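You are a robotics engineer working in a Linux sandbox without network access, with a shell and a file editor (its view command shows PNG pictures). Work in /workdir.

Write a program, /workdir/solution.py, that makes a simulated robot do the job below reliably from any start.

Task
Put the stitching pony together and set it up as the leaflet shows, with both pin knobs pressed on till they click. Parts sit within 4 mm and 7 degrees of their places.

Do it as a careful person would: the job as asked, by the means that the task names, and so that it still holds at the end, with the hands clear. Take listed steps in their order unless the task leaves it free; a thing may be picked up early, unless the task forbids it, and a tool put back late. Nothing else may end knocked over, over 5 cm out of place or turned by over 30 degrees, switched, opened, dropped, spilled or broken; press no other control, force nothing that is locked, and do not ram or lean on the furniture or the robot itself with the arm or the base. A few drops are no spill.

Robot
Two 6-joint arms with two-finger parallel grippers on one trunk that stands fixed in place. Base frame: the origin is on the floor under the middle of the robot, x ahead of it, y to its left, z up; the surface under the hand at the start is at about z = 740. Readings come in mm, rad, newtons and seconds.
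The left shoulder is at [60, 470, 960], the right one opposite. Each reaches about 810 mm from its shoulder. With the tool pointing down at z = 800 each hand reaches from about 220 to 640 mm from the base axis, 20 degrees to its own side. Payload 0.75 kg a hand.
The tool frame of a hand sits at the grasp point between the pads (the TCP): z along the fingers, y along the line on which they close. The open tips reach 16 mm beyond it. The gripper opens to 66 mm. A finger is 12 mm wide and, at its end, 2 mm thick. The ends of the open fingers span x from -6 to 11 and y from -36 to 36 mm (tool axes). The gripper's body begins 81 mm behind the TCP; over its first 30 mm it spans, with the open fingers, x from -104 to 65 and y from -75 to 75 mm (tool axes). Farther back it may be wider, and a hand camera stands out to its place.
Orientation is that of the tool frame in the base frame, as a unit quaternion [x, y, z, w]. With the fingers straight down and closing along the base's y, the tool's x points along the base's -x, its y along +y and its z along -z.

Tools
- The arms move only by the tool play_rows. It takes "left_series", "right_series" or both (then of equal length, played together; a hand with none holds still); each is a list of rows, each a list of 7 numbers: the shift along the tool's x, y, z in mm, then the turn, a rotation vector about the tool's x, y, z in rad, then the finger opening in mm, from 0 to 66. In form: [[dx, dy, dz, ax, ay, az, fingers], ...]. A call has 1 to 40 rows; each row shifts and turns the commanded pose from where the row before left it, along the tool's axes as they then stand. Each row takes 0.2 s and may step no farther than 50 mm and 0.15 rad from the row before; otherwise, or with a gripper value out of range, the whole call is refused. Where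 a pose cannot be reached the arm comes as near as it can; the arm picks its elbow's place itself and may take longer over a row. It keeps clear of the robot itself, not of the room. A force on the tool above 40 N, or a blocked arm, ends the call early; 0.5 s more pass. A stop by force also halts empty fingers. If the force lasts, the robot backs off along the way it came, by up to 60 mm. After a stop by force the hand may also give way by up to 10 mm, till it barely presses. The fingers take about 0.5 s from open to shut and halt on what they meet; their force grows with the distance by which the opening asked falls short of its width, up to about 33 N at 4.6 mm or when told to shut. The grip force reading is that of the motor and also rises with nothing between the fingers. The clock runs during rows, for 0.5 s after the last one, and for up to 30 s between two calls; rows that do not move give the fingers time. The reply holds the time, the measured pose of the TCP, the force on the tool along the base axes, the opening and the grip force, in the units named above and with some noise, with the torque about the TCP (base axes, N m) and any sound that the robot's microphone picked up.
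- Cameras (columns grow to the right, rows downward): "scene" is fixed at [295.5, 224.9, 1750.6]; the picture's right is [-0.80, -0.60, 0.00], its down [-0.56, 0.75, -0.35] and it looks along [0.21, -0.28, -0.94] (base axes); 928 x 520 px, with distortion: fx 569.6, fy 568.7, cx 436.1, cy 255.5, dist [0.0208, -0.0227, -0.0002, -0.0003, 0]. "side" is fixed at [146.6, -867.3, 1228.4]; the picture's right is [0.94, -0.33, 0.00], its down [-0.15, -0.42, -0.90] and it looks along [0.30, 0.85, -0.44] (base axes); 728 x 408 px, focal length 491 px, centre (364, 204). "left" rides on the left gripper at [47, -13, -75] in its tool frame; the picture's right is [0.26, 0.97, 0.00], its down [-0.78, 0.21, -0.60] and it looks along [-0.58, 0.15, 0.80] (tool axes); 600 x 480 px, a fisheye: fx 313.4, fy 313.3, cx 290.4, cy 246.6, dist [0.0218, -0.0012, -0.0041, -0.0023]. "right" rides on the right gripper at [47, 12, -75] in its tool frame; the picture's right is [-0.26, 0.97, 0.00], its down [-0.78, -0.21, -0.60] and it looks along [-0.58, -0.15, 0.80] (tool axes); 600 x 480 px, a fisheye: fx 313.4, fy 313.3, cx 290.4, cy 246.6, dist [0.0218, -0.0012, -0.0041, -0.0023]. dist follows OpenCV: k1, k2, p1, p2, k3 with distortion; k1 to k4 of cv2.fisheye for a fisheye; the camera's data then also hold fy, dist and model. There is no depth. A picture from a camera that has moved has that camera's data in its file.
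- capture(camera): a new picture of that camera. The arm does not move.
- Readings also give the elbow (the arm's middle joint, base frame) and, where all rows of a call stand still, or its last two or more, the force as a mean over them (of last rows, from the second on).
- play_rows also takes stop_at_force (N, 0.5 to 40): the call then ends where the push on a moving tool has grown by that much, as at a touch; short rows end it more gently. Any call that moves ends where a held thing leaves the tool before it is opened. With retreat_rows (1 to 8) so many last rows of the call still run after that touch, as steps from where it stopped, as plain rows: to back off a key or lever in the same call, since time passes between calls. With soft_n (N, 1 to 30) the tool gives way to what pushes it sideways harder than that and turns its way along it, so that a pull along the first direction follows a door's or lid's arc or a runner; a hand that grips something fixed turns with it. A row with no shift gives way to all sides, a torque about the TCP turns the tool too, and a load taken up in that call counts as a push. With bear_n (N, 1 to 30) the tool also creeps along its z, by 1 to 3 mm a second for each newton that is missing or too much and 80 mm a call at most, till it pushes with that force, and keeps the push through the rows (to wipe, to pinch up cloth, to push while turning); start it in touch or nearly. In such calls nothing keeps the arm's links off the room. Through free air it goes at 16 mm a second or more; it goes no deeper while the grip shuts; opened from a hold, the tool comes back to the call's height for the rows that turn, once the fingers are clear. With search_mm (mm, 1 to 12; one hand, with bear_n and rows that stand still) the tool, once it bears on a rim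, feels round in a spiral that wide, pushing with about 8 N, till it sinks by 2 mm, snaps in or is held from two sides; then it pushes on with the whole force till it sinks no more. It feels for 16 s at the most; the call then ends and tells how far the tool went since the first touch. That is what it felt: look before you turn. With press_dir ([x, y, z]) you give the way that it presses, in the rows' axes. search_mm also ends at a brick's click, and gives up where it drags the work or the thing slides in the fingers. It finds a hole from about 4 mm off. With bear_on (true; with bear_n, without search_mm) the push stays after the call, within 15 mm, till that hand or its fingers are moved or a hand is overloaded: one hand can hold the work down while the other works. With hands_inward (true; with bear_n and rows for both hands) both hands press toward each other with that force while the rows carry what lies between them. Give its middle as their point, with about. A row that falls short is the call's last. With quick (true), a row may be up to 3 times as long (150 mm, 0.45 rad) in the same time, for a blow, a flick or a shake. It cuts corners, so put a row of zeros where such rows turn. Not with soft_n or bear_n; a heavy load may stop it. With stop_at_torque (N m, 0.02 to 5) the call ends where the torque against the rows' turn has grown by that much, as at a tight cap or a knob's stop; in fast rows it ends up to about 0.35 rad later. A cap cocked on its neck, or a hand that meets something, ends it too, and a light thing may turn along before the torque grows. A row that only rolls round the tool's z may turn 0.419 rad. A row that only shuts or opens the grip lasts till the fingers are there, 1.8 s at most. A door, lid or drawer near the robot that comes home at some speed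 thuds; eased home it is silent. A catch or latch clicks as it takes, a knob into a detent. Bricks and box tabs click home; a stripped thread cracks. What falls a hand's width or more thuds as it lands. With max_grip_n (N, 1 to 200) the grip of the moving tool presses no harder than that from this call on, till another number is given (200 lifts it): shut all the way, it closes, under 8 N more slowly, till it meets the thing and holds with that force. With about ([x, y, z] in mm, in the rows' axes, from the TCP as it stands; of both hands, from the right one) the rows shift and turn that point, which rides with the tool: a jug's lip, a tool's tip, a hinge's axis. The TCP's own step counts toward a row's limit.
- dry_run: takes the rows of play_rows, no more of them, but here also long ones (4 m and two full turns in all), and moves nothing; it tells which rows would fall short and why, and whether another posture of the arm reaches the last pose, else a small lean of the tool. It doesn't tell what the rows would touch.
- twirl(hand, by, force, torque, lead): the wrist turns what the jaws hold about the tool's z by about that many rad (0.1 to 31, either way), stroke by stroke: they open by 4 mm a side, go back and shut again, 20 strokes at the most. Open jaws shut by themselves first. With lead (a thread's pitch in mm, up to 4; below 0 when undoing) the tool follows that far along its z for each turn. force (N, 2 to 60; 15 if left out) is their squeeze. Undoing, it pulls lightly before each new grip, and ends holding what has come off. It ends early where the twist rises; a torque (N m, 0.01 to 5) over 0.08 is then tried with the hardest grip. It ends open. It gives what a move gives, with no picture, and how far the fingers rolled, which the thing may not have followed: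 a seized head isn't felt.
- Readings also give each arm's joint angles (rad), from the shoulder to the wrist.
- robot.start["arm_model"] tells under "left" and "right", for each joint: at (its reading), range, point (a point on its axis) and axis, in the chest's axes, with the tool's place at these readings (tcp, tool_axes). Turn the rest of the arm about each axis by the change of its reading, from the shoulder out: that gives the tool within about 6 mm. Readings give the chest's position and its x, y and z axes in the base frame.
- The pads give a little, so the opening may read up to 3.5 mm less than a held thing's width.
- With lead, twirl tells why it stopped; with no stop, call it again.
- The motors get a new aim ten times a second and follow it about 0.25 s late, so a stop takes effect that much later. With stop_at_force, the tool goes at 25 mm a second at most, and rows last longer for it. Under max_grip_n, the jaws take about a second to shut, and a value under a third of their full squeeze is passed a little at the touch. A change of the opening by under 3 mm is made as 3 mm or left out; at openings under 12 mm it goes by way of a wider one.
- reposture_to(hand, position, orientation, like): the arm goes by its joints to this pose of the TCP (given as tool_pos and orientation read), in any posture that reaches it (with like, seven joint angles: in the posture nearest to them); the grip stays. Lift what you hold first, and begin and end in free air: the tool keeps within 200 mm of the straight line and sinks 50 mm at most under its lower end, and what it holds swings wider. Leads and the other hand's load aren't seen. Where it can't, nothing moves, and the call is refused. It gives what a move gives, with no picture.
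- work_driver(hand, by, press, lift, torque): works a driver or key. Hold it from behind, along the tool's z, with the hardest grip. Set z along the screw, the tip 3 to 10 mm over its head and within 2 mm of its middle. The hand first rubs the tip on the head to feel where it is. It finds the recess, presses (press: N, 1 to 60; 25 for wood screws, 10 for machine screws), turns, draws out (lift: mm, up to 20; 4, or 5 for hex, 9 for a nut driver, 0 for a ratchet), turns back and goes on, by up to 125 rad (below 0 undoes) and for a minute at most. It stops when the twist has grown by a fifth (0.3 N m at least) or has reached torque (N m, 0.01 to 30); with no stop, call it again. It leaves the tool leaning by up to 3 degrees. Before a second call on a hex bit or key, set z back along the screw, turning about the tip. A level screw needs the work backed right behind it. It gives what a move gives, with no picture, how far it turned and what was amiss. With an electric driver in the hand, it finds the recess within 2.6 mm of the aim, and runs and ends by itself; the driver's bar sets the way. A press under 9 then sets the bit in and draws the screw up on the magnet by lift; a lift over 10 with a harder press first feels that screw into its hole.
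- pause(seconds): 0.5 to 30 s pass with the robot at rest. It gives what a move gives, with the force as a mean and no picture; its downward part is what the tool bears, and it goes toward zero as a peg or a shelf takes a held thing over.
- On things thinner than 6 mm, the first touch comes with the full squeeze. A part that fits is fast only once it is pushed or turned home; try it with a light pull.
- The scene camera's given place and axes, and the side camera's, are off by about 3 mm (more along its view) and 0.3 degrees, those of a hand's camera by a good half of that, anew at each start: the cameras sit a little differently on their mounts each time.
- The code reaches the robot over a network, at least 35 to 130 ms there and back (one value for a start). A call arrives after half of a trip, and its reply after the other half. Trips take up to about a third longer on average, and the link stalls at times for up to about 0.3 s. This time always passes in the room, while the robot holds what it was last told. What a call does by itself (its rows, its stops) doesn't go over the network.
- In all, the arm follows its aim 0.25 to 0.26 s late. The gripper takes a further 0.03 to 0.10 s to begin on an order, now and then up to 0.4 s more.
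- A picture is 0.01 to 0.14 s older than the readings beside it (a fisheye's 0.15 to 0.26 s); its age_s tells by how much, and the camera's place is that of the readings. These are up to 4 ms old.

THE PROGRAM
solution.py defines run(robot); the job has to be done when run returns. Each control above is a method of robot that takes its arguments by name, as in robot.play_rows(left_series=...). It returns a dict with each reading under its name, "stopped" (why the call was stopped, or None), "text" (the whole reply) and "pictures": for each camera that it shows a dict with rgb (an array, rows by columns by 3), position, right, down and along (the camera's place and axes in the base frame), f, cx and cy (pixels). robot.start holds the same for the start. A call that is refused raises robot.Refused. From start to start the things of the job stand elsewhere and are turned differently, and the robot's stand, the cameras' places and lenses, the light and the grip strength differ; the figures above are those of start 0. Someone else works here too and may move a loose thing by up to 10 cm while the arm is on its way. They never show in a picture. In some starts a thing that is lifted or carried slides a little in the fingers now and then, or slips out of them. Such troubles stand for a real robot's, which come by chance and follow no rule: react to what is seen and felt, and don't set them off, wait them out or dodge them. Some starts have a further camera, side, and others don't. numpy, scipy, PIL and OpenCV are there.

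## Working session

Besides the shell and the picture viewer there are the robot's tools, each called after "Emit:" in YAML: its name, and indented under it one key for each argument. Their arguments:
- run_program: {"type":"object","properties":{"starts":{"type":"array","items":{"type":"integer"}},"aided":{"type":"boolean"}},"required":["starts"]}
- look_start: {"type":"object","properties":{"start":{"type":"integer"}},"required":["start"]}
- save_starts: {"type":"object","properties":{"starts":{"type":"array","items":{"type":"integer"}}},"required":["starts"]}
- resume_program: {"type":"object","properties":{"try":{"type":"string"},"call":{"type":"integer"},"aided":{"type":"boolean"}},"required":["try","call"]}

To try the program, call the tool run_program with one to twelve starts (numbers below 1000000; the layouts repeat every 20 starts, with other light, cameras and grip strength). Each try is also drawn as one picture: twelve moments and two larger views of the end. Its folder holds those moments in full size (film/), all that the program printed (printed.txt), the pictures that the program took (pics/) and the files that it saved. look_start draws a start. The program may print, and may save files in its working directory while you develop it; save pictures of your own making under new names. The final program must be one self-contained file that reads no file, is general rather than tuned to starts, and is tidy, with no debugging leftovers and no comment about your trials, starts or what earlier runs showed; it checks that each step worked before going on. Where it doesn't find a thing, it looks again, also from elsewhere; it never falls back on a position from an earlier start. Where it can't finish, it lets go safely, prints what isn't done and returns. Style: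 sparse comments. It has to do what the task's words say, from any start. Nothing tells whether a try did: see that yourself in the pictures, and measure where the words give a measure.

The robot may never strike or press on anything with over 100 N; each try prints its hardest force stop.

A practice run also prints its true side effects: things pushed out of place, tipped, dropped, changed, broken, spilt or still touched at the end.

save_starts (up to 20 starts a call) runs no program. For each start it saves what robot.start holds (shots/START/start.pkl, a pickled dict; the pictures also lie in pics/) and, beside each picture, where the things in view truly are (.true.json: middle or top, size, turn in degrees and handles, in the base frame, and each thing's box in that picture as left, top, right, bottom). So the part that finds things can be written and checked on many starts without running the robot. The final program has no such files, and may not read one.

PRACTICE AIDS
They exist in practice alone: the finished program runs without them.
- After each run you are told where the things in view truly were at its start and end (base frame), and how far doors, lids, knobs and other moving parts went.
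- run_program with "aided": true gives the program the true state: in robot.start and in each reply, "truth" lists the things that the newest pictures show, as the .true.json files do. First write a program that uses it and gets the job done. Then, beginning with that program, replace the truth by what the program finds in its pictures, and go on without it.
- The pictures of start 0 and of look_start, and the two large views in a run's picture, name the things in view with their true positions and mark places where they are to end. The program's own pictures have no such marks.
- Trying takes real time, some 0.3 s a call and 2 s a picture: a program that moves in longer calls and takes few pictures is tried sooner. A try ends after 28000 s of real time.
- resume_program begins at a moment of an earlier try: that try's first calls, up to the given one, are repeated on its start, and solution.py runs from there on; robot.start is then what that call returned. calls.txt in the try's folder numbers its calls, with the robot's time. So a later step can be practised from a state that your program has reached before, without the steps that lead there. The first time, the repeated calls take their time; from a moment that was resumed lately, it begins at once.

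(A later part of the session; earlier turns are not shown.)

Emit:
run_program:
  starts: [177,197,217,170,190,176,196,169]

```text
start 177: the program ran to its end; ended at 2032 s after 1523 calls; force stops 1, the hardest at 40 N; side effects: none; picture: runs/056_start177/film.png
truly, at the start (base frame, mm): stitching pony base middle [601.0, 87.0, 761.0], turned -88.0 degrees; spacer block middle [740.0, 359.0, 781.0], turned 40.0 degrees; pony jaw middle [497.0, 381.0, 754.0], turned 155.0 degrees; leather jaw cover middle [399.0, -243.0, 751.0], turned 7.0 degrees; pony jaw middle [634.0, 380.0, 824.0], turned 95.0 degrees; leather jaw cover middle [760.0, -293.0, 751.0], turned 167.0 degrees; draw bar middle [412.0, -89.0, 747.0], turned -85.0 degrees; leather washer middle [358.0, 87.0, 757.0], turned -117.0 degrees; wedge middle [508.0, -174.0, 768.0], turned 32.0 degrees; reel pin middle [456.0, 215.0, 785.0], turned -77.0 degrees; thread reel middle [490.0, -96.0, 764.0], turned -168.0 degrees; reel pin middle [466.0, 170.0, 785.0], turned -77.0 degrees; thread reel middle [621.0, -237.0, 764.0], turned 145.0 degrees; needle case middle [486.0, -5.0, 771.0], turned -88.0 degrees; beeswax block middle [638.0, -318.0, 752.0], turned -66.0 degrees; pin knob middle [455.0, -267.0, 749.0], turned -173.0 degrees
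truly, at the end (base frame, mm): stitching pony base middle [589.0, 73.0, 761.0], turned -95.0 degrees; spacer block middle [589.0, 73.0, 811.0], turned 85.0 degrees; pony jaw middle [588.0, 55.0, 838.0], turned -95.0 degrees; leather jaw cover middle [588.0, 63.0, 913.0], turned -95.0 degrees; pony jaw middle [591.0, 91.0, 838.0], turned 85.0 degrees; leather jaw cover middle [590.0, 83.0, 913.0], turned 85.0 degrees; draw bar middle [589.0, 72.0, 817.0], turned -96.0 degrees; leather washer middle [594.0, 111.0, 817.0], turned 85.0 degrees; wedge middle [595.0, 126.0, 822.0], turned -94.0 degrees; thread reel middle [573.0, 203.0, 788.0], turned 177.0 degrees; thread reel middle [628.0, 198.0, 788.0], turned 148.0 degrees; needle case middle [605.0, -55.0, 780.0], turned -62.0 degrees; beeswax block middle [552.0, -50.0, 769.0], turned -95.0 degrees; pin knob middle [573.0, 203.0, 825.0], turned -126.0 degrees; pin knob middle [628.0, 198.0, 825.0], turned 148.0 degrees; green mailer left front ear middle [401.0, -489.0, 741.0], turned to -0.0 degrees (shut 90.0, open 0.0)
truly, parts that move: green mailer left front ear turns from 90 (shut) to 0 (open) degrees: -0 at the start, -0 to -0 on the way, -0 at the end

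start 197: the program ran to its end; ended at 2151 s after 1623 calls; force stops 0; side effects: none; picture: runs/056_start197/film.png
truly, at the start (base frame, mm): stitching pony base middle [601.0, 87.0, 761.0], turned -88.0 degrees; spacer block middle [740.0, 359.0, 781.0], turned 40.0 degrees; pony jaw middle [497.0, 381.0, 754.0], turned 155.0 degrees; leather jaw cover middle [399.0, -243.0, 751.0], turned 7.0 degrees; pony jaw middle [634.0, 380.0, 824.0], turned 95.0 degrees; leather jaw cover middle [760.0, -293.0, 751.0], turned 167.0 degrees; draw bar middle [412.0, -89.0, 747.0], turned -85.0 degrees; leather washer middle [358.0, 87.0, 757.0], turned -117.0 degrees; wedge middle [508.0, -173.0, 768.0], turned 32.0 degrees; reel pin middle [456.0, 215.0, 785.0], turned -77.0 degrees; thread reel middle [490.0, -96.0, 764.0], turned -168.0 degrees; reel pin middle [466.0, 170.0, 785.0], turned -77.0 degrees; thread reel middle [622.0, -237.0, 764.0], turned 145.0 degrees; needle case middle [486.0, -5.0, 771.0], turned -88.0 degrees; beeswax block middle [638.0, -318.0, 752.0], turned -66.0 degrees; pin knob middle [455.0, -266.0, 749.0], turned -173.0 degrees
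truly, at the end (base frame, mm): stitching pony base middle [587.0, 67.0, 761.0], turned -96.0 degrees; spacer block middle [587.0, 67.0, 811.0], turned 84.0 degrees; pony jaw middle [585.0, 49.0, 838.0], turned -96.0 degrees; leather jaw cover middle [586.0, 56.0, 913.0], turned 84.0 degrees; pony jaw middle [589.0, 84.0, 838.0], turned 84.0 degrees; leather jaw cover middle [588.0, 76.0, 913.0], turned -96.0 degrees; draw bar middle [587.0, 65.0, 817.0], turned -97.0 degrees; leather washer middle [592.0, 104.0, 817.0], turned -96.0 degrees; wedge middle [594.0, 119.0, 823.0], turned 85.0 degrees; thread reel middle [571.0, 196.0, 788.0], turned 161.0 degrees; thread reel middle [627.0, 192.0, 788.0], turned 178.0 degrees; needle case middle [602.0, -62.0, 780.0], turned -32.0 degrees; beeswax block middle [549.0, -56.0, 769.0], turned -96.0 degrees; pin knob middle [572.0, 197.0, 825.0], turned -53.0 degrees; pin knob middle [627.0, 191.0, 825.0], turned 24.0 degrees; green mailer left front ear middle [401.0, -489.0, 741.0], turned to -0.0 degrees (shut 90.0, open 0.0)
truly, parts that move: green mailer left front ear turns from 90 (shut) to 0 (open) degrees: -0 at the start, -0 to -0 on the way, -0 at the end

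start 217: the program ran to its end; ended at 2361 s after 1615 calls; force stops 0; side effects: none; picture: runs/056_start217/film.png
truly, at the start (base frame, mm): stitching pony base middle [601.0, 87.0, 761.0], turned -88.0 degrees; spacer block middle [740.0, 359.0, 781.0], turned 40.0 degrees; pony jaw middle [497.0, 381.0, 754.0], turned 155.0 degrees; leather jaw cover middle [399.0, -243.0, 751.0], turned 7.0 degrees; pony jaw middle [634.0, 380.0, 824.0], turned 95.0 degrees; leather jaw cover middle [760.0, -293.0, 751.0], turned 167.0 degrees; draw bar middle [412.0, -89.0, 747.0], turned -85.0 degrees; leather washer middle [358.0, 87.0, 757.0], turned -117.0 degrees; wedge middle [508.0, -173.0, 768.0], turned 32.0 degrees; reel pin middle [456.0, 215.0, 785.0], turned -77.0 degrees; thread reel middle [490.0, -96.0, 764.0], turned -168.0 degrees; reel pin middle [466.0, 170.0, 785.0], turned -77.0 degrees; thread reel middle [622.0, -237.0, 764.0], turned 145.0 degrees; needle case middle [486.0, -5.0, 771.0], turned -88.0 degrees; beeswax block middle [638.0, -318.0, 752.0], turned -66.0 degrees; pin knob middle [455.0, -266.0, 749.0], turned -173.0 degrees
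truly, at the end (base frame, mm): stitching pony base middle [586.0, 73.0, 761.0], turned -94.0 degrees; spacer block middle [586.0, 73.0, 811.0], turned 86.0 degrees; pony jaw middle [585.0, 55.0, 838.0], turned -94.0 degrees; leather jaw cover middle [587.0, 83.0, 913.0], turned 86.0 degrees; pony jaw middle [588.0, 91.0, 838.0], turned 86.0 degrees; leather jaw cover middle [586.0, 63.0, 913.0], turned -95.0 degrees; draw bar middle [586.0, 71.0, 817.0], turned -95.0 degrees; leather washer middle [590.0, 111.0, 817.0], turned -94.0 degrees; wedge middle [591.0, 125.0, 822.0], turned -94.0 degrees; reel pin middle [568.0, 203.0, 788.0], turned 127.0 degrees; thread reel middle [637.0, -152.0, 759.0], turned 18.0 degrees; reel pin middle [624.0, 198.0, 787.0], turned 4.0 degrees; thread reel middle [625.0, 198.0, 788.0], turned 146.0 degrees; needle case middle [486.0, -5.0, 771.0], turned -88.0 degrees; beeswax block middle [638.0, -318.0, 752.0], turned -66.0 degrees; pin knob middle [455.0, -266.0, 749.0], turned -173.0 degrees

start 170: the program ran to its end; ended at 1808 s after 1322 calls; force stops 0; side effects: none; picture: runs/056_start170/film.png
truly, at the start (base frame, mm): stitching pony base middle [600.0, 55.0, 761.0], turned 84.0 degrees; spacer block middle [362.0, 341.0, 781.0], turned 69.0 degrees; pony jaw middle [765.0, 346.0, 754.0], turned 65.0 degrees; leather jaw cover middle [599.0, -157.0, 751.0], turned -3.0 degrees; pony jaw middle [543.0, 394.0, 749.0], turned -168.0 degrees; leather jaw cover middle [323.0, -174.0, 751.0], turned 170.0 degrees; draw bar middle [384.0, -183.0, 747.0], turned -88.0 degrees; leather washer middle [472.0, 180.0, 757.0], turned -1.0 degrees; wedge middle [467.0, -244.0, 768.0], turned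 -51.0 degrees; reel pin middle [372.0, 252.0, 785.0], turned -93.0 degrees; thread reel middle [637.0, -279.0, 764.0], turned -158.0 degrees; reel pin middle [370.0, 206.0, 785.0], turned -93.0 degrees; thread reel middle [456.0, -66.0, 764.0], turned -113.0 degrees; needle case middle [351.0, -59.0, 771.0], turned 120.0 degrees; beeswax block middle [394.0, 15.0, 752.0], turned -36.0 degrees; pin knob middle [500.0, -201.0, 749.0], turned -76.0 degrees
truly, at the end (base frame, mm): stitching pony base middle [560.0, 52.0, 761.0], turned 85.0 degrees; spacer block middle [560.0, 52.0, 811.0], turned -95.0 degrees; pony jaw middle [559.0, 35.0, 838.0], turned -95.0 degrees; leather jaw cover middle [560.0, 63.0, 913.0], turned -95.0 degrees; pony jaw middle [561.0, 70.0, 838.0], turned 85.0 degrees; leather jaw cover middle [560.0, 43.0, 913.0], turned 85.0 degrees; draw bar middle [560.0, 54.0, 817.0], turned 87.0 degrees; leather washer middle [558.0, 15.0, 817.0], turned 85.0 degrees; wedge middle [557.0, 0.0, 822.0], turned 85.0 degrees; thread reel middle [577.0, -78.0, 788.0], turned -114.0 degrees; thread reel middle [521.0, -74.0, 788.0], turned -78.0 degrees; needle case middle [543.0, 180.0, 780.0], turned 100.0 degrees; beeswax block middle [595.0, 176.0, 769.0], turned -94.0 degrees; pin knob middle [522.0, -73.0, 825.0], turned -65.0 degrees; pin knob middle [578.0, -77.0, 825.0], turned -81.0 degrees; green mailer left front ear middle [351.0, -489.0, 741.0], turned to -0.0 degrees (shut 90.0, open 0.0)
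truly, parts that move: green mailer left front ear turns from 90 (shut) to 0 (open) degrees: -0 at the start, -0 to -0 on the way, -0 at the end

start 190: the program ran to its end; ended at 1873 s after 1346 calls; force stops 0; side effects: none; picture: runs/056_start190/film.png
truly, at the start (base frame, mm): stitching pony base middle [600.0, 55.0, 761.0], turned 84.0 degrees; spacer block middle [362.0, 341.0, 781.0], turned 69.0 degrees; pony jaw middle [765.0, 346.0, 754.0], turned 65.0 degrees; leather jaw cover middle [599.0, -157.0, 751.0], turned -3.0 degrees; pony jaw middle [543.0, 394.0, 749.0], turned -168.0 degrees; leather jaw cover middle [323.0, -174.0, 751.0], turned 170.0 degrees; draw bar middle [384.0, -183.0, 747.0], turned -88.0 degrees; leather washer middle [472.0, 180.0, 757.0], turned -1.0 degrees; wedge middle [467.0, -244.0, 768.0], turned -51.0 degrees; reel pin middle [372.0, 252.0, 785.0], turned -93.0 degrees; thread reel middle [637.0, -279.0, 764.0], turned -158.0 degrees; reel pin middle [370.0, 206.0, 785.0], turned -93.0 degrees; thread reel middle [456.0, -66.0, 764.0], turned -113.0 degrees; needle case middle [351.0, -59.0, 771.0], turned 120.0 degrees; beeswax block middle [394.0, 15.0, 752.0], turned -36.0 degrees; pin knob middle [500.0, -201.0, 749.0], turned -76.0 degrees
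truly, at the end (base frame, mm): stitching pony base middle [563.0, 53.0, 761.0], turned 85.0 degrees; spacer block middle [563.0, 53.0, 811.0], turned -95.0 degrees; pony jaw middle [562.0, 35.0, 838.0], turned -95.0 degrees; leather jaw cover middle [563.0, 63.0, 913.0], turned 85.0 degrees; pony jaw middle [564.0, 71.0, 838.0], turned 85.0 degrees; leather jaw cover middle [563.0, 43.0, 913.0], turned 85.0 degrees; draw bar middle [563.0, 54.0, 817.0], turned 86.0 degrees; leather washer middle [561.0, 14.0, 817.0], turned -95.0 degrees; wedge middle [560.0, -1.0, 822.0], turned -94.0 degrees; thread reel middle [580.0, -77.0, 788.0], turned -128.0 degrees; thread reel middle [524.0, -73.0, 788.0], turned -58.0 degrees; needle case middle [547.0, 180.0, 780.0], turned 115.0 degrees; beeswax block middle [600.0, 176.0, 769.0], turned -94.0 degrees; pin knob middle [524.0, -73.0, 825.0], turned 80.0 degrees; pin knob middle [580.0, -77.0, 825.0], turned -79.0 degrees; green mailer left front ear middle [351.0, -489.0, 741.0], turned to -0.0 degrees (shut 90.0, open 0.0)
truly, parts that move: green mailer left front ear turns from 90 (shut) to 0 (open) degrees: -0 at the start, -0 to -0 on the way, -0 at the end

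start 176: the program ran to its end; ended at 1960 s after 1426 calls; force stops 0; side effects: none; picture: runs/056_start176/film.png
truly, at the start (base frame, mm): stitching pony base middle [592.0, 54.0, 761.0], turned -91.0 degrees; spacer block middle [359.0, 312.0, 762.0], turned -114.0 degrees; pony jaw middle [318.0, 223.0, 754.0], turned -102.0 degrees; leather jaw cover middle [417.0, -58.0, 751.0], turned -120.0 degrees; pony jaw middle [573.0, 433.0, 749.0], turned -94.0 degrees; leather jaw cover middle [482.0, -225.0, 751.0], turned 101.0 degrees; draw bar middle [335.0, -89.0, 747.0], turned 75.0 degrees; leather washer middle [491.0, -22.0, 757.0], turned 96.0 degrees; wedge middle [498.0, -166.0, 768.0], turned -82.0 degrees; reel pin middle [396.0, 194.0, 785.0], turned -89.0 degrees; thread reel middle [554.0, -189.0, 764.0], turned 90.0 degrees; reel pin middle [396.0, 148.0, 785.0], turned -89.0 degrees; thread reel middle [443.0, -166.0, 764.0], turned -32.0 degrees; needle case middle [496.0, 188.0, 771.0], turned -4.0 degrees; beeswax block middle [333.0, -239.0, 752.0], turned -60.0 degrees; pin knob middle [469.0, 137.0, 749.0], turned -141.0 degrees
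truly, at the end (base frame, mm): stitching pony base middle [593.0, 54.0, 761.0], turned -91.0 degrees; spacer block middle [593.0, 54.0, 811.0], turned 89.0 degrees; pony jaw middle [592.0, 36.0, 838.0], turned -91.0 degrees; leather jaw cover middle [593.0, 64.0, 913.0], turned -91.0 degrees; pony jaw middle [593.0, 72.0, 838.0], turned 89.0 degrees; leather jaw cover middle [592.0, 44.0, 913.0], turned 89.0 degrees; draw bar middle [592.0, 53.0, 817.0], turned -91.0 degrees; leather washer middle [594.0, 93.0, 817.0], turned 89.0 degrees; wedge middle [594.0, 108.0, 822.0], turned -91.0 degrees; thread reel middle [567.0, 183.0, 788.0], turned -103.0 degrees; thread reel middle [623.0, 181.0, 788.0], turned -51.0 degrees; needle case middle [617.0, -72.0, 780.0], turned -170.0 degrees; beeswax block middle [564.0, -71.0, 769.0], turned 90.0 degrees; pin knob middle [568.0, 183.0, 825.0], turned 166.0 degrees; pin knob middle [623.0, 181.0, 825.0], turned -93.0 degrees; green mailer left front ear middle [351.0, -489.0, 741.0], turned to -0.0 degrees (shut 90.0, open 0.0)
truly, parts that move: green mailer left front ear turns from 90 (shut) to 0 (open) degrees: -0 at the start, -0 to -0 on the way, -0 at the end

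start 196: the program ran to its end; ended at 1852 s after 1449 calls; force stops 0; side effects: none; picture: runs/056_start196/film.png
truly, at the start (base frame, mm): stitching pony base middle [592.0, 54.0, 761.0], turned -91.0 degrees; spacer block middle [359.0, 312.0, 762.0], turned -114.0 degrees; pony jaw middle [318.0, 223.0, 754.0], turned -102.0 degrees; leather jaw cover middle [417.0, -58.0, 751.0], turned -120.0 degrees; pony jaw middle [573.0, 433.0, 749.0], turned -94.0 degrees; leather jaw cover middle [482.0, -225.0, 751.0], turned 101.0 degrees; draw bar middle [335.0, -89.0, 747.0], turned 75.0 degrees; leather washer middle [491.0, -22.0, 757.0], turned 96.0 degrees; wedge middle [498.0, -166.0, 768.0], turned -82.0 degrees; reel pin middle [396.0, 194.0, 785.0], turned -89.0 degrees; thread reel middle [554.0, -189.0, 764.0], turned 90.0 degrees; reel pin middle [396.0, 148.0, 785.0], turned -89.0 degrees; thread reel middle [443.0, -166.0, 764.0], turned -32.0 degrees; needle case middle [496.0, 188.0, 771.0], turned -4.0 degrees; beeswax block middle [333.0, -239.0, 752.0], turned -60.0 degrees; pin knob middle [469.0, 137.0, 749.0], turned -141.0 degrees
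truly, at the end (base frame, mm): stitching pony base middle [592.0, 54.0, 761.0], turned -91.0 degrees; spacer block middle [592.0, 54.0, 811.0], turned 89.0 degrees; pony jaw middle [592.0, 36.0, 838.0], turned -91.0 degrees; leather jaw cover middle [591.0, 44.0, 913.0], turned -91.0 degrees; pony jaw middle [593.0, 72.0, 838.0], turned 89.0 degrees; leather jaw cover middle [593.0, 64.0, 913.0], turned 89.0 degrees; draw bar middle [592.0, 53.0, 817.0], turned -92.0 degrees; leather washer middle [594.0, 92.0, 817.0], turned 89.0 degrees; wedge middle [594.0, 107.0, 823.0], turned 90.0 degrees; thread reel middle [566.0, 182.0, 788.0], turned 72.0 degrees; thread reel middle [621.0, 181.0, 788.0], turned -57.0 degrees; needle case middle [617.0, -72.0, 780.0], turned -113.0 degrees; beeswax block middle [565.0, -71.0, 769.0], turned 89.0 degrees; pin knob middle [566.0, 182.0, 825.0], turned -72.0 degrees; pin knob middle [622.0, 181.0, 825.0], turned -112.0 degrees; green mailer left front ear middle [351.0, -489.0, 741.0], turned to -0.0 degrees (shut 90.0, open 0.0)
truly, parts that move: green mailer left front ear turns from 90 (shut) to 0 (open) degrees: -0 at the start, -0 to -0 on the way, -0 at the end

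start 169: the program ran to its end; ended at 2258 s after 1560 calls; force stops 0; side effects: none; picture: runs/056_start169/film.png
truly, at the start (base frame, mm): stitching pony base middle [506.0, 71.0, 761.0], turned -89.0 degrees; spacer block middle [349.0, 268.0, 781.0], turned 73.0 degrees; pony jaw middle [629.0, 118.0, 754.0], turned 89.0 degrees; leather jaw cover middle [703.0, -326.0, 751.0], turned 169.0 degrees; pony jaw middle [713.0, 348.0, 754.0], turned -145.0 degrees; leather jaw cover middle [625.0, -194.0, 751.0], turned 153.0 degrees; draw bar middle [357.0, -268.0, 747.0], turned 101.0 degrees; leather washer middle [546.0, -232.0, 757.0], turned -7.0 degrees; wedge middle [450.0, -178.0, 768.0], turned -176.0 degrees; reel pin middle [373.0, 146.0, 785.0], turned -87.0 degrees; thread reel middle [464.0, -233.0, 764.0], turned 81.0 degrees; reel pin middle [375.0, 100.0, 785.0], turned -87.0 degrees; thread reel middle [554.0, -150.0, 764.0], turned 78.0 degrees; needle case middle [311.0, 189.0, 771.0], turned 169.0 degrees; beeswax block middle [623.0, -89.0, 752.0], turned 47.0 degrees; pin knob middle [677.0, -170.0, 749.0], turned -49.0 degrees
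truly, at the end (base frame, mm): stitching pony base middle [508.0, 73.0, 761.0], turned -89.0 degrees; spacer block middle [508.0, 73.0, 811.0], turned -89.0 degrees; pony jaw middle [508.0, 90.0, 838.0], turned 91.0 degrees; leather jaw cover middle [507.0, 62.0, 913.0], turned -89.0 degrees; pony jaw middle [508.0, 55.0, 838.0], turned -89.0 degrees; leather jaw cover middle [508.0, 82.0, 913.0], turned 91.0 degrees; draw bar middle [508.0, 72.0, 817.0], turned -91.0 degrees; leather washer middle [508.0, 110.0, 817.0], turned 91.0 degrees; wedge middle [509.0, 126.0, 823.0], turned 92.0 degrees; thread reel middle [478.0, 199.0, 788.0], turned 123.0 degrees; thread reel middle [534.0, 201.0, 788.0], turned 48.0 degrees; needle case middle [537.0, -53.0, 780.0], turned 174.0 degrees; beeswax block middle [484.0, -54.0, 769.0], turned 90.0 degrees; pin knob middle [534.0, 201.0, 825.0], turned 98.0 degrees; pin knob middle [478.0, 200.0, 825.0], turned -139.0 degrees; green mailer left front ear middle [351.0, -489.0, 741.0], turned to -0.0 degrees (shut 90.0, open 0.0)
truly, parts that move: green mailer left front ear turns from 90 (shut) to 0 (open) degrees: -0 at the start, -0 to -0 on the way, -0 at the end
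```

```bash
cd /workdir; ls runs | tail -12; grep -n -E "TROUBLE|SEATED|MEND|MISSING|FOUND|PLAN|STAGE|VET|FRAIL|SHOVE|deliver|PRINT|CRASH|TEXT" runs/056_start217/log.txt | cut -c1-220
```

```text
053_start160
053_start161
054_start157
055_start157
056_start169
056_start170
056_start176
056_start177
056_start190
056_start196
056_start197
056_start217
59:62/25   VET spacer [740.8 359.0 781.0] inf inf
60:62/25   FRAIL spacer False inf
61:62/25 STAGE jaw (left left) 9.93 [415.6 453.1 747.9]
87:84/31   deliver jaw relay [415.6 453.1 747.9] [-1.0 0.0 0.1]
102:99/36   VET cover [762.5 -293.4 751.3] inf inf
103:99/36   FRAIL cover False inf
104:99/36   FRAIL cover True inf
105:99/36 STAGE blue reel (right left) 9.07 [418.5 46.9 740.0]
129:120/42   deliver blue reel relay [418.5 46.9 740.0] [0.0 0.0 1.0]
143:134/47   VET cover [762.5 -293.4 751.3] inf inf
144:134/47   FRAIL cover False inf
145:134/47   FRAIL cover True 6.16
171:155/53   deliver cover relay [594.3 -415.5 749.0] [-1.0 0.0 0.0]
185:170/58 PLAN spacer (left) 4.48 grasp [0.0 14.2 69.0] [0.0 -0.7 -0.7] 31.00 0
210:191/64   deliver spacer seat [588.6 72.5 769.7] [0.0 -0.0 1.0]
212:192/64   TEXT stopped in row 11 (left hand): the held thing left the tool; the commanded pose is now the measured one ()
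213:194/64 TROUBLE stopped in row 11 (left hand): the held thing left the tool; the commanded pose is now the measured one
229:210/71 FOUND spacer True 0.88 [715.0 235.4 755.5] [-1.0 0.0 0.0]
230:210/71   VET spacer [715.0 235.4 755.5] inf inf
231:210/71   FRAIL spacer False inf
232:210/71   FRAIL spacer True inf
254:225/76   VET spacer [718.4 212.3 755.6] inf inf
255:225/76   FRAIL spacer False inf
256:225/76   FRAIL spacer True inf
278:239/81 PLAN spacer (left left left) 20.59 grasp [-17.6 0.0 23.6] [0.7 -0.0 0.7] 43.80 0
303:260/87   deliver spacer relay [408.2 172.5 821.8] [-0.0 -0.0 -1.0]
318:275/92 PLAN spacer (left left) 10.22 grasp [-0.0 -12.1 22.3] [0.0 1.0 0.3] 31.00 0
341:294/98   deliver spacer relay [631.3 372.6 761.9] [0.0 1.0 0.0]
357:310/103 PLAN spacer (left) 4.27 grasp [0.0 11.1 73.1] [0.0 -0.9 -0.5] 31.00 0
381:330/109   deliver spacer seat [588.6 72.4 769.7] [-0.0 0.0 1.0]
410:350/115   TEXT stopped in row 4 (left hand): it sank and bears again, or is held from two sides; the commanded pose is now the measured one (the left tool went since the first touch: [-9.6, -0.7, -6.5])
425:365/118   deliver spacer seat [588.6 72.4 769.7] [-0.0 0.0 1.0]
468:399/128   SEATED spacer True [0.4 0.4 0.6] [0.2 0.5 0.4 0.2 -0.2 -0.5]
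470:401/130 PLAN jaw (left) 5.19 grasp [16.9 0.0 134.4] [-0.9 0.0 -0.4] 43.80 0
494:421/136   deliver jaw seat [586.5 48.5 753.8] [0.0 -0.0 1.0]
545:466/146   SEATED jaw True [0.5 0.5 0.6] [0.9 -0.5 0.4 -0.1 -0.4 -0.4]
547:468/148 PLAN jaw (left) 5.14 grasp [-10.6 0.0 111.4] [0.7 0.0 -0.7] 43.80 0
572:489/154   deliver jaw seat [590.7 96.3 753.7] [-0.0 0.0 1.0]
601:512/160   TEXT None (the left tool went since the first touch: [-3.5, 0.0, -0.3])
618:529/164   SEATED jaw True [0.5 0.3 1.0] [-0.0 0.3 0.5 0.2 -0.2 1.0]
620:531/166 PLAN cover (right right left) 21.27 grasp [-13.7 0.0 24.7] [0.6 0.0 -0.8] 50.50 0
649:554/172   deliver cover relay [404.5 -237.2 749.0] [-1.0 0.0 0.0]
664:569/177 PLAN cover (right right left) 21.30 grasp [-14.6 0.0 23.4] [0.7 0.0 -0.7] 50.50 0
690:589/183   deliver cover relay [432.0 -323.7 740.0] [0.0 0.0 1.0]
704:603/188 PLAN cover (right left) 14.25 grasp [0.0 20.4 28.6] [0.0 -0.7 -0.7] 18.00 0
726:620/194   deliver cover relay [387.0 172.4 740.0] [0.0 0.0 1.0]
741:635/199 PLAN cover (left) 7.74 grasp [11.7 -0.0 26.7] [-0.8 0.0 -0.6] 50.50 0
767:656/205   deliver cover relay [407.7 206.7 749.0] [-1.0 0.0 0.0]
782:671/210 PLAN cover (left) 5.18 grasp [-16.4 0.0 17.2] [1.0 0.0 -0.3] 50.50 0
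807:691/216   deliver cover seat [587.8 62.7 902.4] [0.0 -0.0 1.0]
866:732/226   SEATED cover True [-1.1 0.6 0.8] [-0.4 -0.8 -0.0 0.3 -0.3 0.1]
868:734/228 PLAN cover (right right left) 19.26 grasp [-11.7 0.0 26.7] [0.8 0.0 -0.6] 50.50 0
892:754/234   deliver cover relay [600.4 -177.9 740.0] [0.0 0.0 1.0]
906:768/239 PLAN cover (right left left) 17.29 grasp [0.0 23.7 25.7] [0.0 -0.6 -0.8] 18.00 0
932:788/245   deliver cover relay [395.2 169.8 740.0] [0.0 0.0 1.0]
946:802/250 PLAN cover (left left) 10.52 grasp [0.0 3.0 24.0] [0.0 0.0 -1.0] 18.00 0
973:823/256   deliver cover relay [426.9 420.2 740.0] [0.0 0.0 1.0]
988:838/261 PLAN cover (left) 5.78 grasp [14.6 -0.0 23.4] [-0.7 0.0 -0.7] 50.50 0
1011:856/267   deliver cover seat [588.3 82.4 902.4] [0.0 0.0 1.0]
1042:875/273   TEXT None (the left tool went since the first touch: [2.7, 0.2, 0.1])
1062:891/277   SEATED cover True [-0.2 0.8 0.9] [-0.8 0.5 -0.2 -0.2 0.6 -0.0]
1064:893/279 PLAN draw bar (right) 12.00 grasp [80.6 -0.0 -2.4] [-0.7 0.0 0.7] 33.60 20
1091:916/285   deliver draw bar seat [586.3 51.4 810.1] [-0.0 0.0 1.0]
1158:973/295   SEATED draw bar True [22.1 1.0 1.4] [21.9 -0.4 0.9 0.6 1.2 0.4]
1170:981/299 MEND draw bar 21.89 1.04 1.67
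1173:983/299   SHOVE draw bar right 21.89 0.51
1196:1003/301   SHOVED draw bar [-1.5 0.7 2.0]
1204:1009/304 PLAN washer (left) 6.61 grasp [-6.9 0.0 28.1] [0.6 -0.0 -0.8] 39.60 0
1229:1030/310   deliver washer seat [590.1 111.0 801.6] [-0.0 0.0 1.0]
1246:1037/314   SHOVE draw bar right -0.36 0.19
1297:1085/318   SHOVED draw bar [0.4 1.4 1.7]
1301:1086/319   SEATED washer True [0.1 1.2 1.2] [-0.7 1.0 -0.3 -0.0 -1.0 0.0]
1303:1088/321 PLAN wedge (right left) 15.51 grasp [0.0 -3.0 44.0] [0.0 -0.0 -1.0] 16.80 0
1330:1112/327   deliver wedge relay [407.6 -90.7 740.0] [0.0 0.0 1.0]
1345:1127/332 PLAN wedge (left) 4.49 grasp [6.4 0.0 57.6] [-0.7 0.0 -0.7] 19.60 0
1371:1149/338   deliver wedge seat [592.9 127.1 794.6] [-0.0 0.0 1.0]
1446:1199/348   SEATED wedge True [0.6 0.5 1.0] [2.1 -0.1 0.7 -0.5 -0.6 -0.3]
1448:1201/350 PLAN reel pin (left) 4.01 grasp [3.0 0.0 48.0] [0.0 0.0 -1.0] 9.90 0
1473:1222/356   deliver reel pin seat [570.0 202.2 748.1] [-0.0 0.0 1.0]
1503:1244/362   TEXT stopped in row 4 (left hand): it sank and bears again, or is held from two sides; the commanded pose is now the measured one (the left tool went since the first touch: [-0.3, 2.5, -15.5])
1518:1259/366   SEATED reel pin True [1.0 0.4 0.1] [-0.1 0.4 1.0 0.1 -0.1 -0.3]
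1520:1261/368 PLAN reel pin (left) 4.33 grasp [-1.6 0.9 48.2] [0.3 -0.2 -0.9] 9.90 0
1544:1281/374   deliver reel pin seat [625.6 198.0 748.2] [-0.0 0.0 1.0]
1554:1285/376   deliver reel pin seat [625.6 198.0 748.2] [-0.0 0.0 1.0]
1585:1308/382   TEXT stopped in row 4 (left hand): it sank and bears again, or is held from two sides; the commanded pose is now the measured one (the left tool went since the first touch: [-1.7, 0.4, -14.5])
1601:1324/386   SEATED reel pin True [0.3 0.5 0.8] [-0.2 -0.9 0.4 -0.8 -0.1 -0.1]
1603:1326/388 PLAN blue reel (left) 4.05 grasp [-0.2 -0.1 36.9] [0.3 0.1 -1.0] 37 0
1627:1346/394   deliver blue reel seat [624.8 198.3 764.9] [0.0 -0.0 1.0]
1654:1360/400   TEXT stopped in row 4 (left hand): it sank and bears again, or is held from two sides; the commanded pose is now the measured one (the left tool went since the first touch: [-4.7, -3.5, -15.1])
1691:1393/404   SEATED blue reel True [-0.4 0.7 0.4] [0.6 -0.2 0.3 -0.3 -0.0 -1.0]
1693:1395/406 PLAN gold reel (left) 4.78 grasp [-9.2 -5.3 39.4] [0.6 0.4 -0.7] 37 0
1722:1420/412   deliver gold reel seat [570.0 202.3 765.5] [0.0 0.0 1.0]
1724:1421/412   TEXT stopped in row 15 (left hand): the held thing left the tool; the commanded pose is now the measured one ()
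1725:1423/412 TROUBLE stopped in row 15 (left hand): the held thing left the tool; the commanded pose is now the measured one
1772:1471/433 FOUND gold reel False 0.00 [518.9 -82.3 901.7] [-0.4 -0.8 0.5]
1816:1513/452 FOUND gold reel False 0.02 [518.9 -82.3 901.7] [-0.4 -0.8 0.5]
1861:1557/473 FOUND gold reel False 0.02 [518.9 -82.3 901.7] [-0.4 -0.8 0.5]
1906:1601/494 FOUND gold reel False 0.02 [518.9 -82.3 901.7] [-0.4 -0.8 0.5]
1908:1603/496 TROUBLE no way to place the gold reel
1910:1605/498 TROUBLE no way to place the gold reel
1912:1607/500 TROUBLE no way to place the gold reel
1914:1609/502 TROUBLE no way to place the gold reel
1916:1611/504 TROUBLE no way to place the gold reel
1918:1613/506 TROUBLE no way to place the gold reel
1920:1615/508 TROUBLE no way to place the gold reel
1921:1615/508 PRINT Giving up: no way to place the gold reel
1922:1615/508 PRINT Not done: gold reel, knob, knob, needle case, beeswax
```

```bash
cd /workdir; wc -l src/*.py; ls runs/056_start217
```

```text
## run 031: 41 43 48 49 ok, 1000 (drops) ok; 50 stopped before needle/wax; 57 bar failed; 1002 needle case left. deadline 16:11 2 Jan
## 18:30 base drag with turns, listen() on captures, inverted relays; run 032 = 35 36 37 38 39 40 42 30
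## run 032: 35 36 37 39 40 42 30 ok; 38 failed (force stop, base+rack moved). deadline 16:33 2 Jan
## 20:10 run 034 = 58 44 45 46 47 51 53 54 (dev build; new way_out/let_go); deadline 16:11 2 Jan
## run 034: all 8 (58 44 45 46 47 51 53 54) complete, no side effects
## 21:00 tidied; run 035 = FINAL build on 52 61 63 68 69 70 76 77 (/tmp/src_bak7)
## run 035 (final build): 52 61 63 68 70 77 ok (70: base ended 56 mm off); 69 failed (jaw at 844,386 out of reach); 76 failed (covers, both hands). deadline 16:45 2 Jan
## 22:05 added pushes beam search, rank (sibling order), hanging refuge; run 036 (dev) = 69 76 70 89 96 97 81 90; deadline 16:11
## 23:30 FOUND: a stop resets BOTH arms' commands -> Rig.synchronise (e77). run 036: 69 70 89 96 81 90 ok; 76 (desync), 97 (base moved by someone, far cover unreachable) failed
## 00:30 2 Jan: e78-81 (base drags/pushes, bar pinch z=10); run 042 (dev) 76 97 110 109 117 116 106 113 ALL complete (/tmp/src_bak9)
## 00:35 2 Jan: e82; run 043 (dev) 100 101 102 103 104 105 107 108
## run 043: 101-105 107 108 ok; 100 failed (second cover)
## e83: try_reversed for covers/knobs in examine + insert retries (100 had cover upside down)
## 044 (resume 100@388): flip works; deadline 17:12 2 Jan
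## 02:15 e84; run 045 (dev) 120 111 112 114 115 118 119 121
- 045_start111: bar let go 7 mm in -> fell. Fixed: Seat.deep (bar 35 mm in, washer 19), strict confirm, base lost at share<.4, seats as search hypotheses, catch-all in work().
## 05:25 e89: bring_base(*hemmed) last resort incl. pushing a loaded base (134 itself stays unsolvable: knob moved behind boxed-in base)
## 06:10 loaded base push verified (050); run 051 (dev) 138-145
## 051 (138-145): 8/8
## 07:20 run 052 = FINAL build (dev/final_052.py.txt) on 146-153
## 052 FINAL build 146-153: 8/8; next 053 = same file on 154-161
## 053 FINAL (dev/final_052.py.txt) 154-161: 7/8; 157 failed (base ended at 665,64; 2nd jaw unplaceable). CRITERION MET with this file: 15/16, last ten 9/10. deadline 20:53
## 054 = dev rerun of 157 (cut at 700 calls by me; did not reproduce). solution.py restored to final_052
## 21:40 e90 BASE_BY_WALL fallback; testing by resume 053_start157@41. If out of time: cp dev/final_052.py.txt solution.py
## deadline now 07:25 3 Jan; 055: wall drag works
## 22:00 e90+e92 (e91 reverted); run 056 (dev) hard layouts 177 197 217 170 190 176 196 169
   321 src/a_geom.py
   177 src/b_parts.py
   103 src/c_robot.py
   151 src/d_view.py
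   189 src/e_fit.py
   341 src/f_world.py
   272 src/g_find.py
   199 src/h_arm.py
   258 src/i_plan.py
   170 src/j_route.py
   180 src/k_look.py
   364 src/l_handle.py
   364 src/z_main.py
  3089 total
calls.txt
film
film.png
log.txt
my
pics
printed.txt
shots.pkl
snap0.pkl
snap1007.pkl
snap1086.pkl
snap1125.pkl
snap1199.pkl
snap1259.pkl
snap132.pkl
snap1324.pkl
snap1393.pkl
snap1424.pkl
snap1513.pkl
snap1557.pkl
snap1601.pkl
snap1603.pkl
snap1605.pkl
snap1607.pkl
snap1609.pkl
snap1611.pkl
snap1613.pkl
snap168.pkl
snap195.pkl
snap223.pkl
snap237.pkl
snap273.pkl
snap308.pkl
snap34.pkl
snap399.pkl
snap466.pkl
snap529.pkl
snap567.pkl
snap60.pkl
snap601.pkl
snap633.pkl
snap669.pkl
snap732.pkl
snap766.pkl
snap800.pkl
snap836.pkl
snap891.pkl
snap97.pkl
snap973.pkl
solution.py
```

```bash
cd /workdir; sed -n 1690,1775p runs/056_start217/log.txt | cut -c1-200; cat runs/056_start217/printed.txt | tail -30
```

```text
1393/404     look left blue reel (True 0.24 0.74 153 1.45) [0.2 0.5 0.2 0.3 -0.5 -0.4]
1393/404   SEATED blue reel True [-0.4 0.7 0.4] [0.6 -0.2 0.3 -0.3 -0.0 -1.0]
1393/404 == advance cpu 202.43 t 1921.60
1395/406 PLAN gold reel (left) 4.78 grasp [-9.2 -5.3 39.4] [0.6 0.4 -0.7] 37 0
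1395/406   way right 1 24 1 1
1396/406 travel right miss [-0.7 2.2 -5.9 5.1 3.0 -8.9]
1397/406   way left 1 24 3 1
1398/406 travel left miss [-0.8 2.8 -2.0 9.2 4.4 -2.5]
1399/407     look left base (True 0.00 0.88 148 1.19) [0.0 -0.0 -0.0 -0.0 -0.0 0.0]
1399/407     look left gold reel (True 0.00 0.71 127 0.51) [0.2 -0.2 0.1 0.0 -0.0 0.4]
1399/407   way left 1 24 1 1
1400/407 travel left miss [0.6 3.7 -3.9 0.6 5.3 5.1]
1401/408     look left base (True 0.00 0.93 154 0.25) [0.0 -0.0 0.0 -0.0 -0.0 0.0]
1401/408     look left gold reel (True 0.00 0.78 115 0.42) [-0.0 -0.0 0.1 0.0 -0.0 -0.2]
1404/409     look left gold reel (True 0.00 0.73 115 0.40) [-0.0 0.0 0.0 -0.0 0.0 0.3]
1404/409   settle 0 [-1.1 2.4 0.2] 0.73 [-0.2 -11.4 23.5 14.1 -7.3 -3.8]
1405/409   settle 1 [-0.3 2.9 -1.2] 0.64 [0.7 -5.8 14.9 8.4 -0.7 -0.9]
1406/409   settle 2 [0.7 1.4 -1.0] 0.38 [0.8 1.7 -0.8 1.6 4.7 -4.2]
1407/409   settle 3 [1.4 -1.2 3.7] 0.33 [1.3 -1.9 -7.3 -5.3 1.3 6.1]
1408/409   settle 4 [0.2 0.6 -2.7] 1.03 [1.4 6.2 -7.4 -12.1 5.2 27.3]
1409/409   settle 0 [2.4 -0.4 2.8] 0.27 [2.7 5.9 -23.6 -17.7 15.6 25.3]
1410/409   settle 1 [0.2 -1.4 0.3] 0.35 [-1.3 6.2 -12.7 -1.4 5.1 8.6]
1411/409   settle 2 [1.0 0.6 -0.9] 0.22 [2.7 -0.7 5.2 1.4 -7.9 1.4]
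1412/409   settle 3 [2.5 -1.8 6.1] 0.67 [1.1 -2.4 -10.8 1.8 1.9 1.6]
1414/410     look left gold reel (True 0.00 0.84 103 0.67) [-0.0 -0.0 0.0 0.0 0.0 0.1]
1415/410   gripped 36.50 37
1416/411     look left gold reel (True 1.13 0.82 94 2.94) [0.7 0.8 2.3 0.6 0.2 -0.2]
1417/411   draw -2.87
1418/411   draw -0.68
1420/412     look left gold reel (True 1.09 0.73 97 0.74) [-0.2 0.0 0.4 0.1 0.1 -0.0]
1420/412   lifted 36.50 [6.9 -0.0 -3.2 -0.4 1.0 -0.6]
1420/412 == advance cpu 204.67 t 1957.40
1420/412   deliver gold reel seat [570.0 202.3 765.5] [0.0 0.0 1.0]
1420/412   way left 1 24 3 1
1421/412   TEXT stopped in row 15 (left hand): the held thing left the tool; the commanded pose is now the measured one ()
1423/412 TROUBLE stopped in row 15 (left hand): the held thing left the tool; the commanded pose is now the measured one
1424/412 == advance cpu 205.65 t 1966.30
1427/414   way left 1 24 1 1
1428/414 travel left miss [6.2 3.5 1.0 5.1 3.5 -3.7]
1431/416 HINT gold reel False 0.01 [518.9 -82.3 760.0]
1431/416   way right 1 24 1 1
1432/416 travel right miss [5.5 6.2 -12.1 -3.3 3.3 15.7]
1433/417     look right base (True 0.00 0.96 138 0.54) [0.0 0.0 0.0 0.0 -0.0 0.0]
1433/417   way right 1 24 1 1
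1434/417 travel right miss [9.9 -8.1 8.4 3.8 1.2 -6.2]
1435/418     look right base (True 0.00 0.73 191 0.69) [-0.0 0.0 -0.0 -0.0 0.0 -0.0]
1435/418   way right 1 24 1 1
1436/418 travel right miss [-0.8 -8.8 3.7 5.3 5.1 2.6]
1437/418   way left 1 24 1 1
1438/418 travel left miss [-4.1 -13.4 26.2 -6.9 -15.1 2.6]
1439/419     look left base (True 0.00 0.91 132 0.19) [0.0 0.0 -0.0 0.0 -0.0 0.0]
1439/419 TOUR gold reel 0.00
1439/419   way left 1 24 1 1
1440/419 travel left miss [-8.2 6.6 -1.1 5.5 0.8 -0.3]
1443/421   way left 1 24 1 1
1444/421 travel left miss [-7.1 17.0 -35.8 -3.3 17.9 -15.8]
1445/422   way left 1 24 1 1
1446/422 travel left miss [2.5 -0.0 -1.8 -3.5 10.0 2.7]
1447/423   way left 1 24 1 1
1448/423 travel left miss [-4.4 -2.1 3.2 -0.7 -0.6 -2.7]
1449/424   way left 1 24 1 1
1450/424 travel left miss [1.6 4.2 -4.0 -0.8 3.9 -1.1]
1451/425   way left 1 24 1 1
1452/425 travel left miss [-4.9 5.9 -9.7 3.5 3.8 -2.0]
1453/426   way left 1 24 1 1
1454/426 travel left miss [-2.1 7.2 -3.1 0.3 -1.6 -3.1]
1455/427   way left 1 24 1 1
1456/427 travel left miss [-0.2 -6.8 2.2 1.3 -4.5 0.0]
1457/427   way right 1 24 1 1
1458/427 travel right miss [0.8 1.6 1.0 -0.8 2.2 4.2]
1459/428   way right 1 24 1 1
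1460/428 travel right miss [0.8 1.9 -8.0 -4.0 -0.2 4.4]
1461/429   way right 1 24 1 1
1462/429 travel right miss [5.1 -0.6 -1.2 -4.3 3.9 7.7]
1463/430   way right 1 24 1 1
1464/430 travel right miss [2.6 -6.4 8.9 2.9 -5.8 -2.4]
1465/431   way right 1 24 1 1
1466/431 travel right miss [4.7 -1.6 2.0 -2.6 -5.5 10.7]
1467/432   way right 1 24 1 1
1468/432 travel right miss [1.3 7.7 -10.6 -1.9 4.5 8.8]
1469/433   way right 1 24 1 1
1470/433 travel right miss [2.3 5.5 -1.6 2.1 -2.6 -1.3]
1471/433 FOUND gold reel False 0.00 [518.9 -82.3 901.7] [-0.4 -0.8 0.5]
1473/435 HINT gold reel False 0.01 [518.9 -82.3 760.0]
1473/435   way right 1 24 1 1
1474/435 travel right miss [-2.9 3.2 -8.3 1.9 -0.3 -2.0]
```

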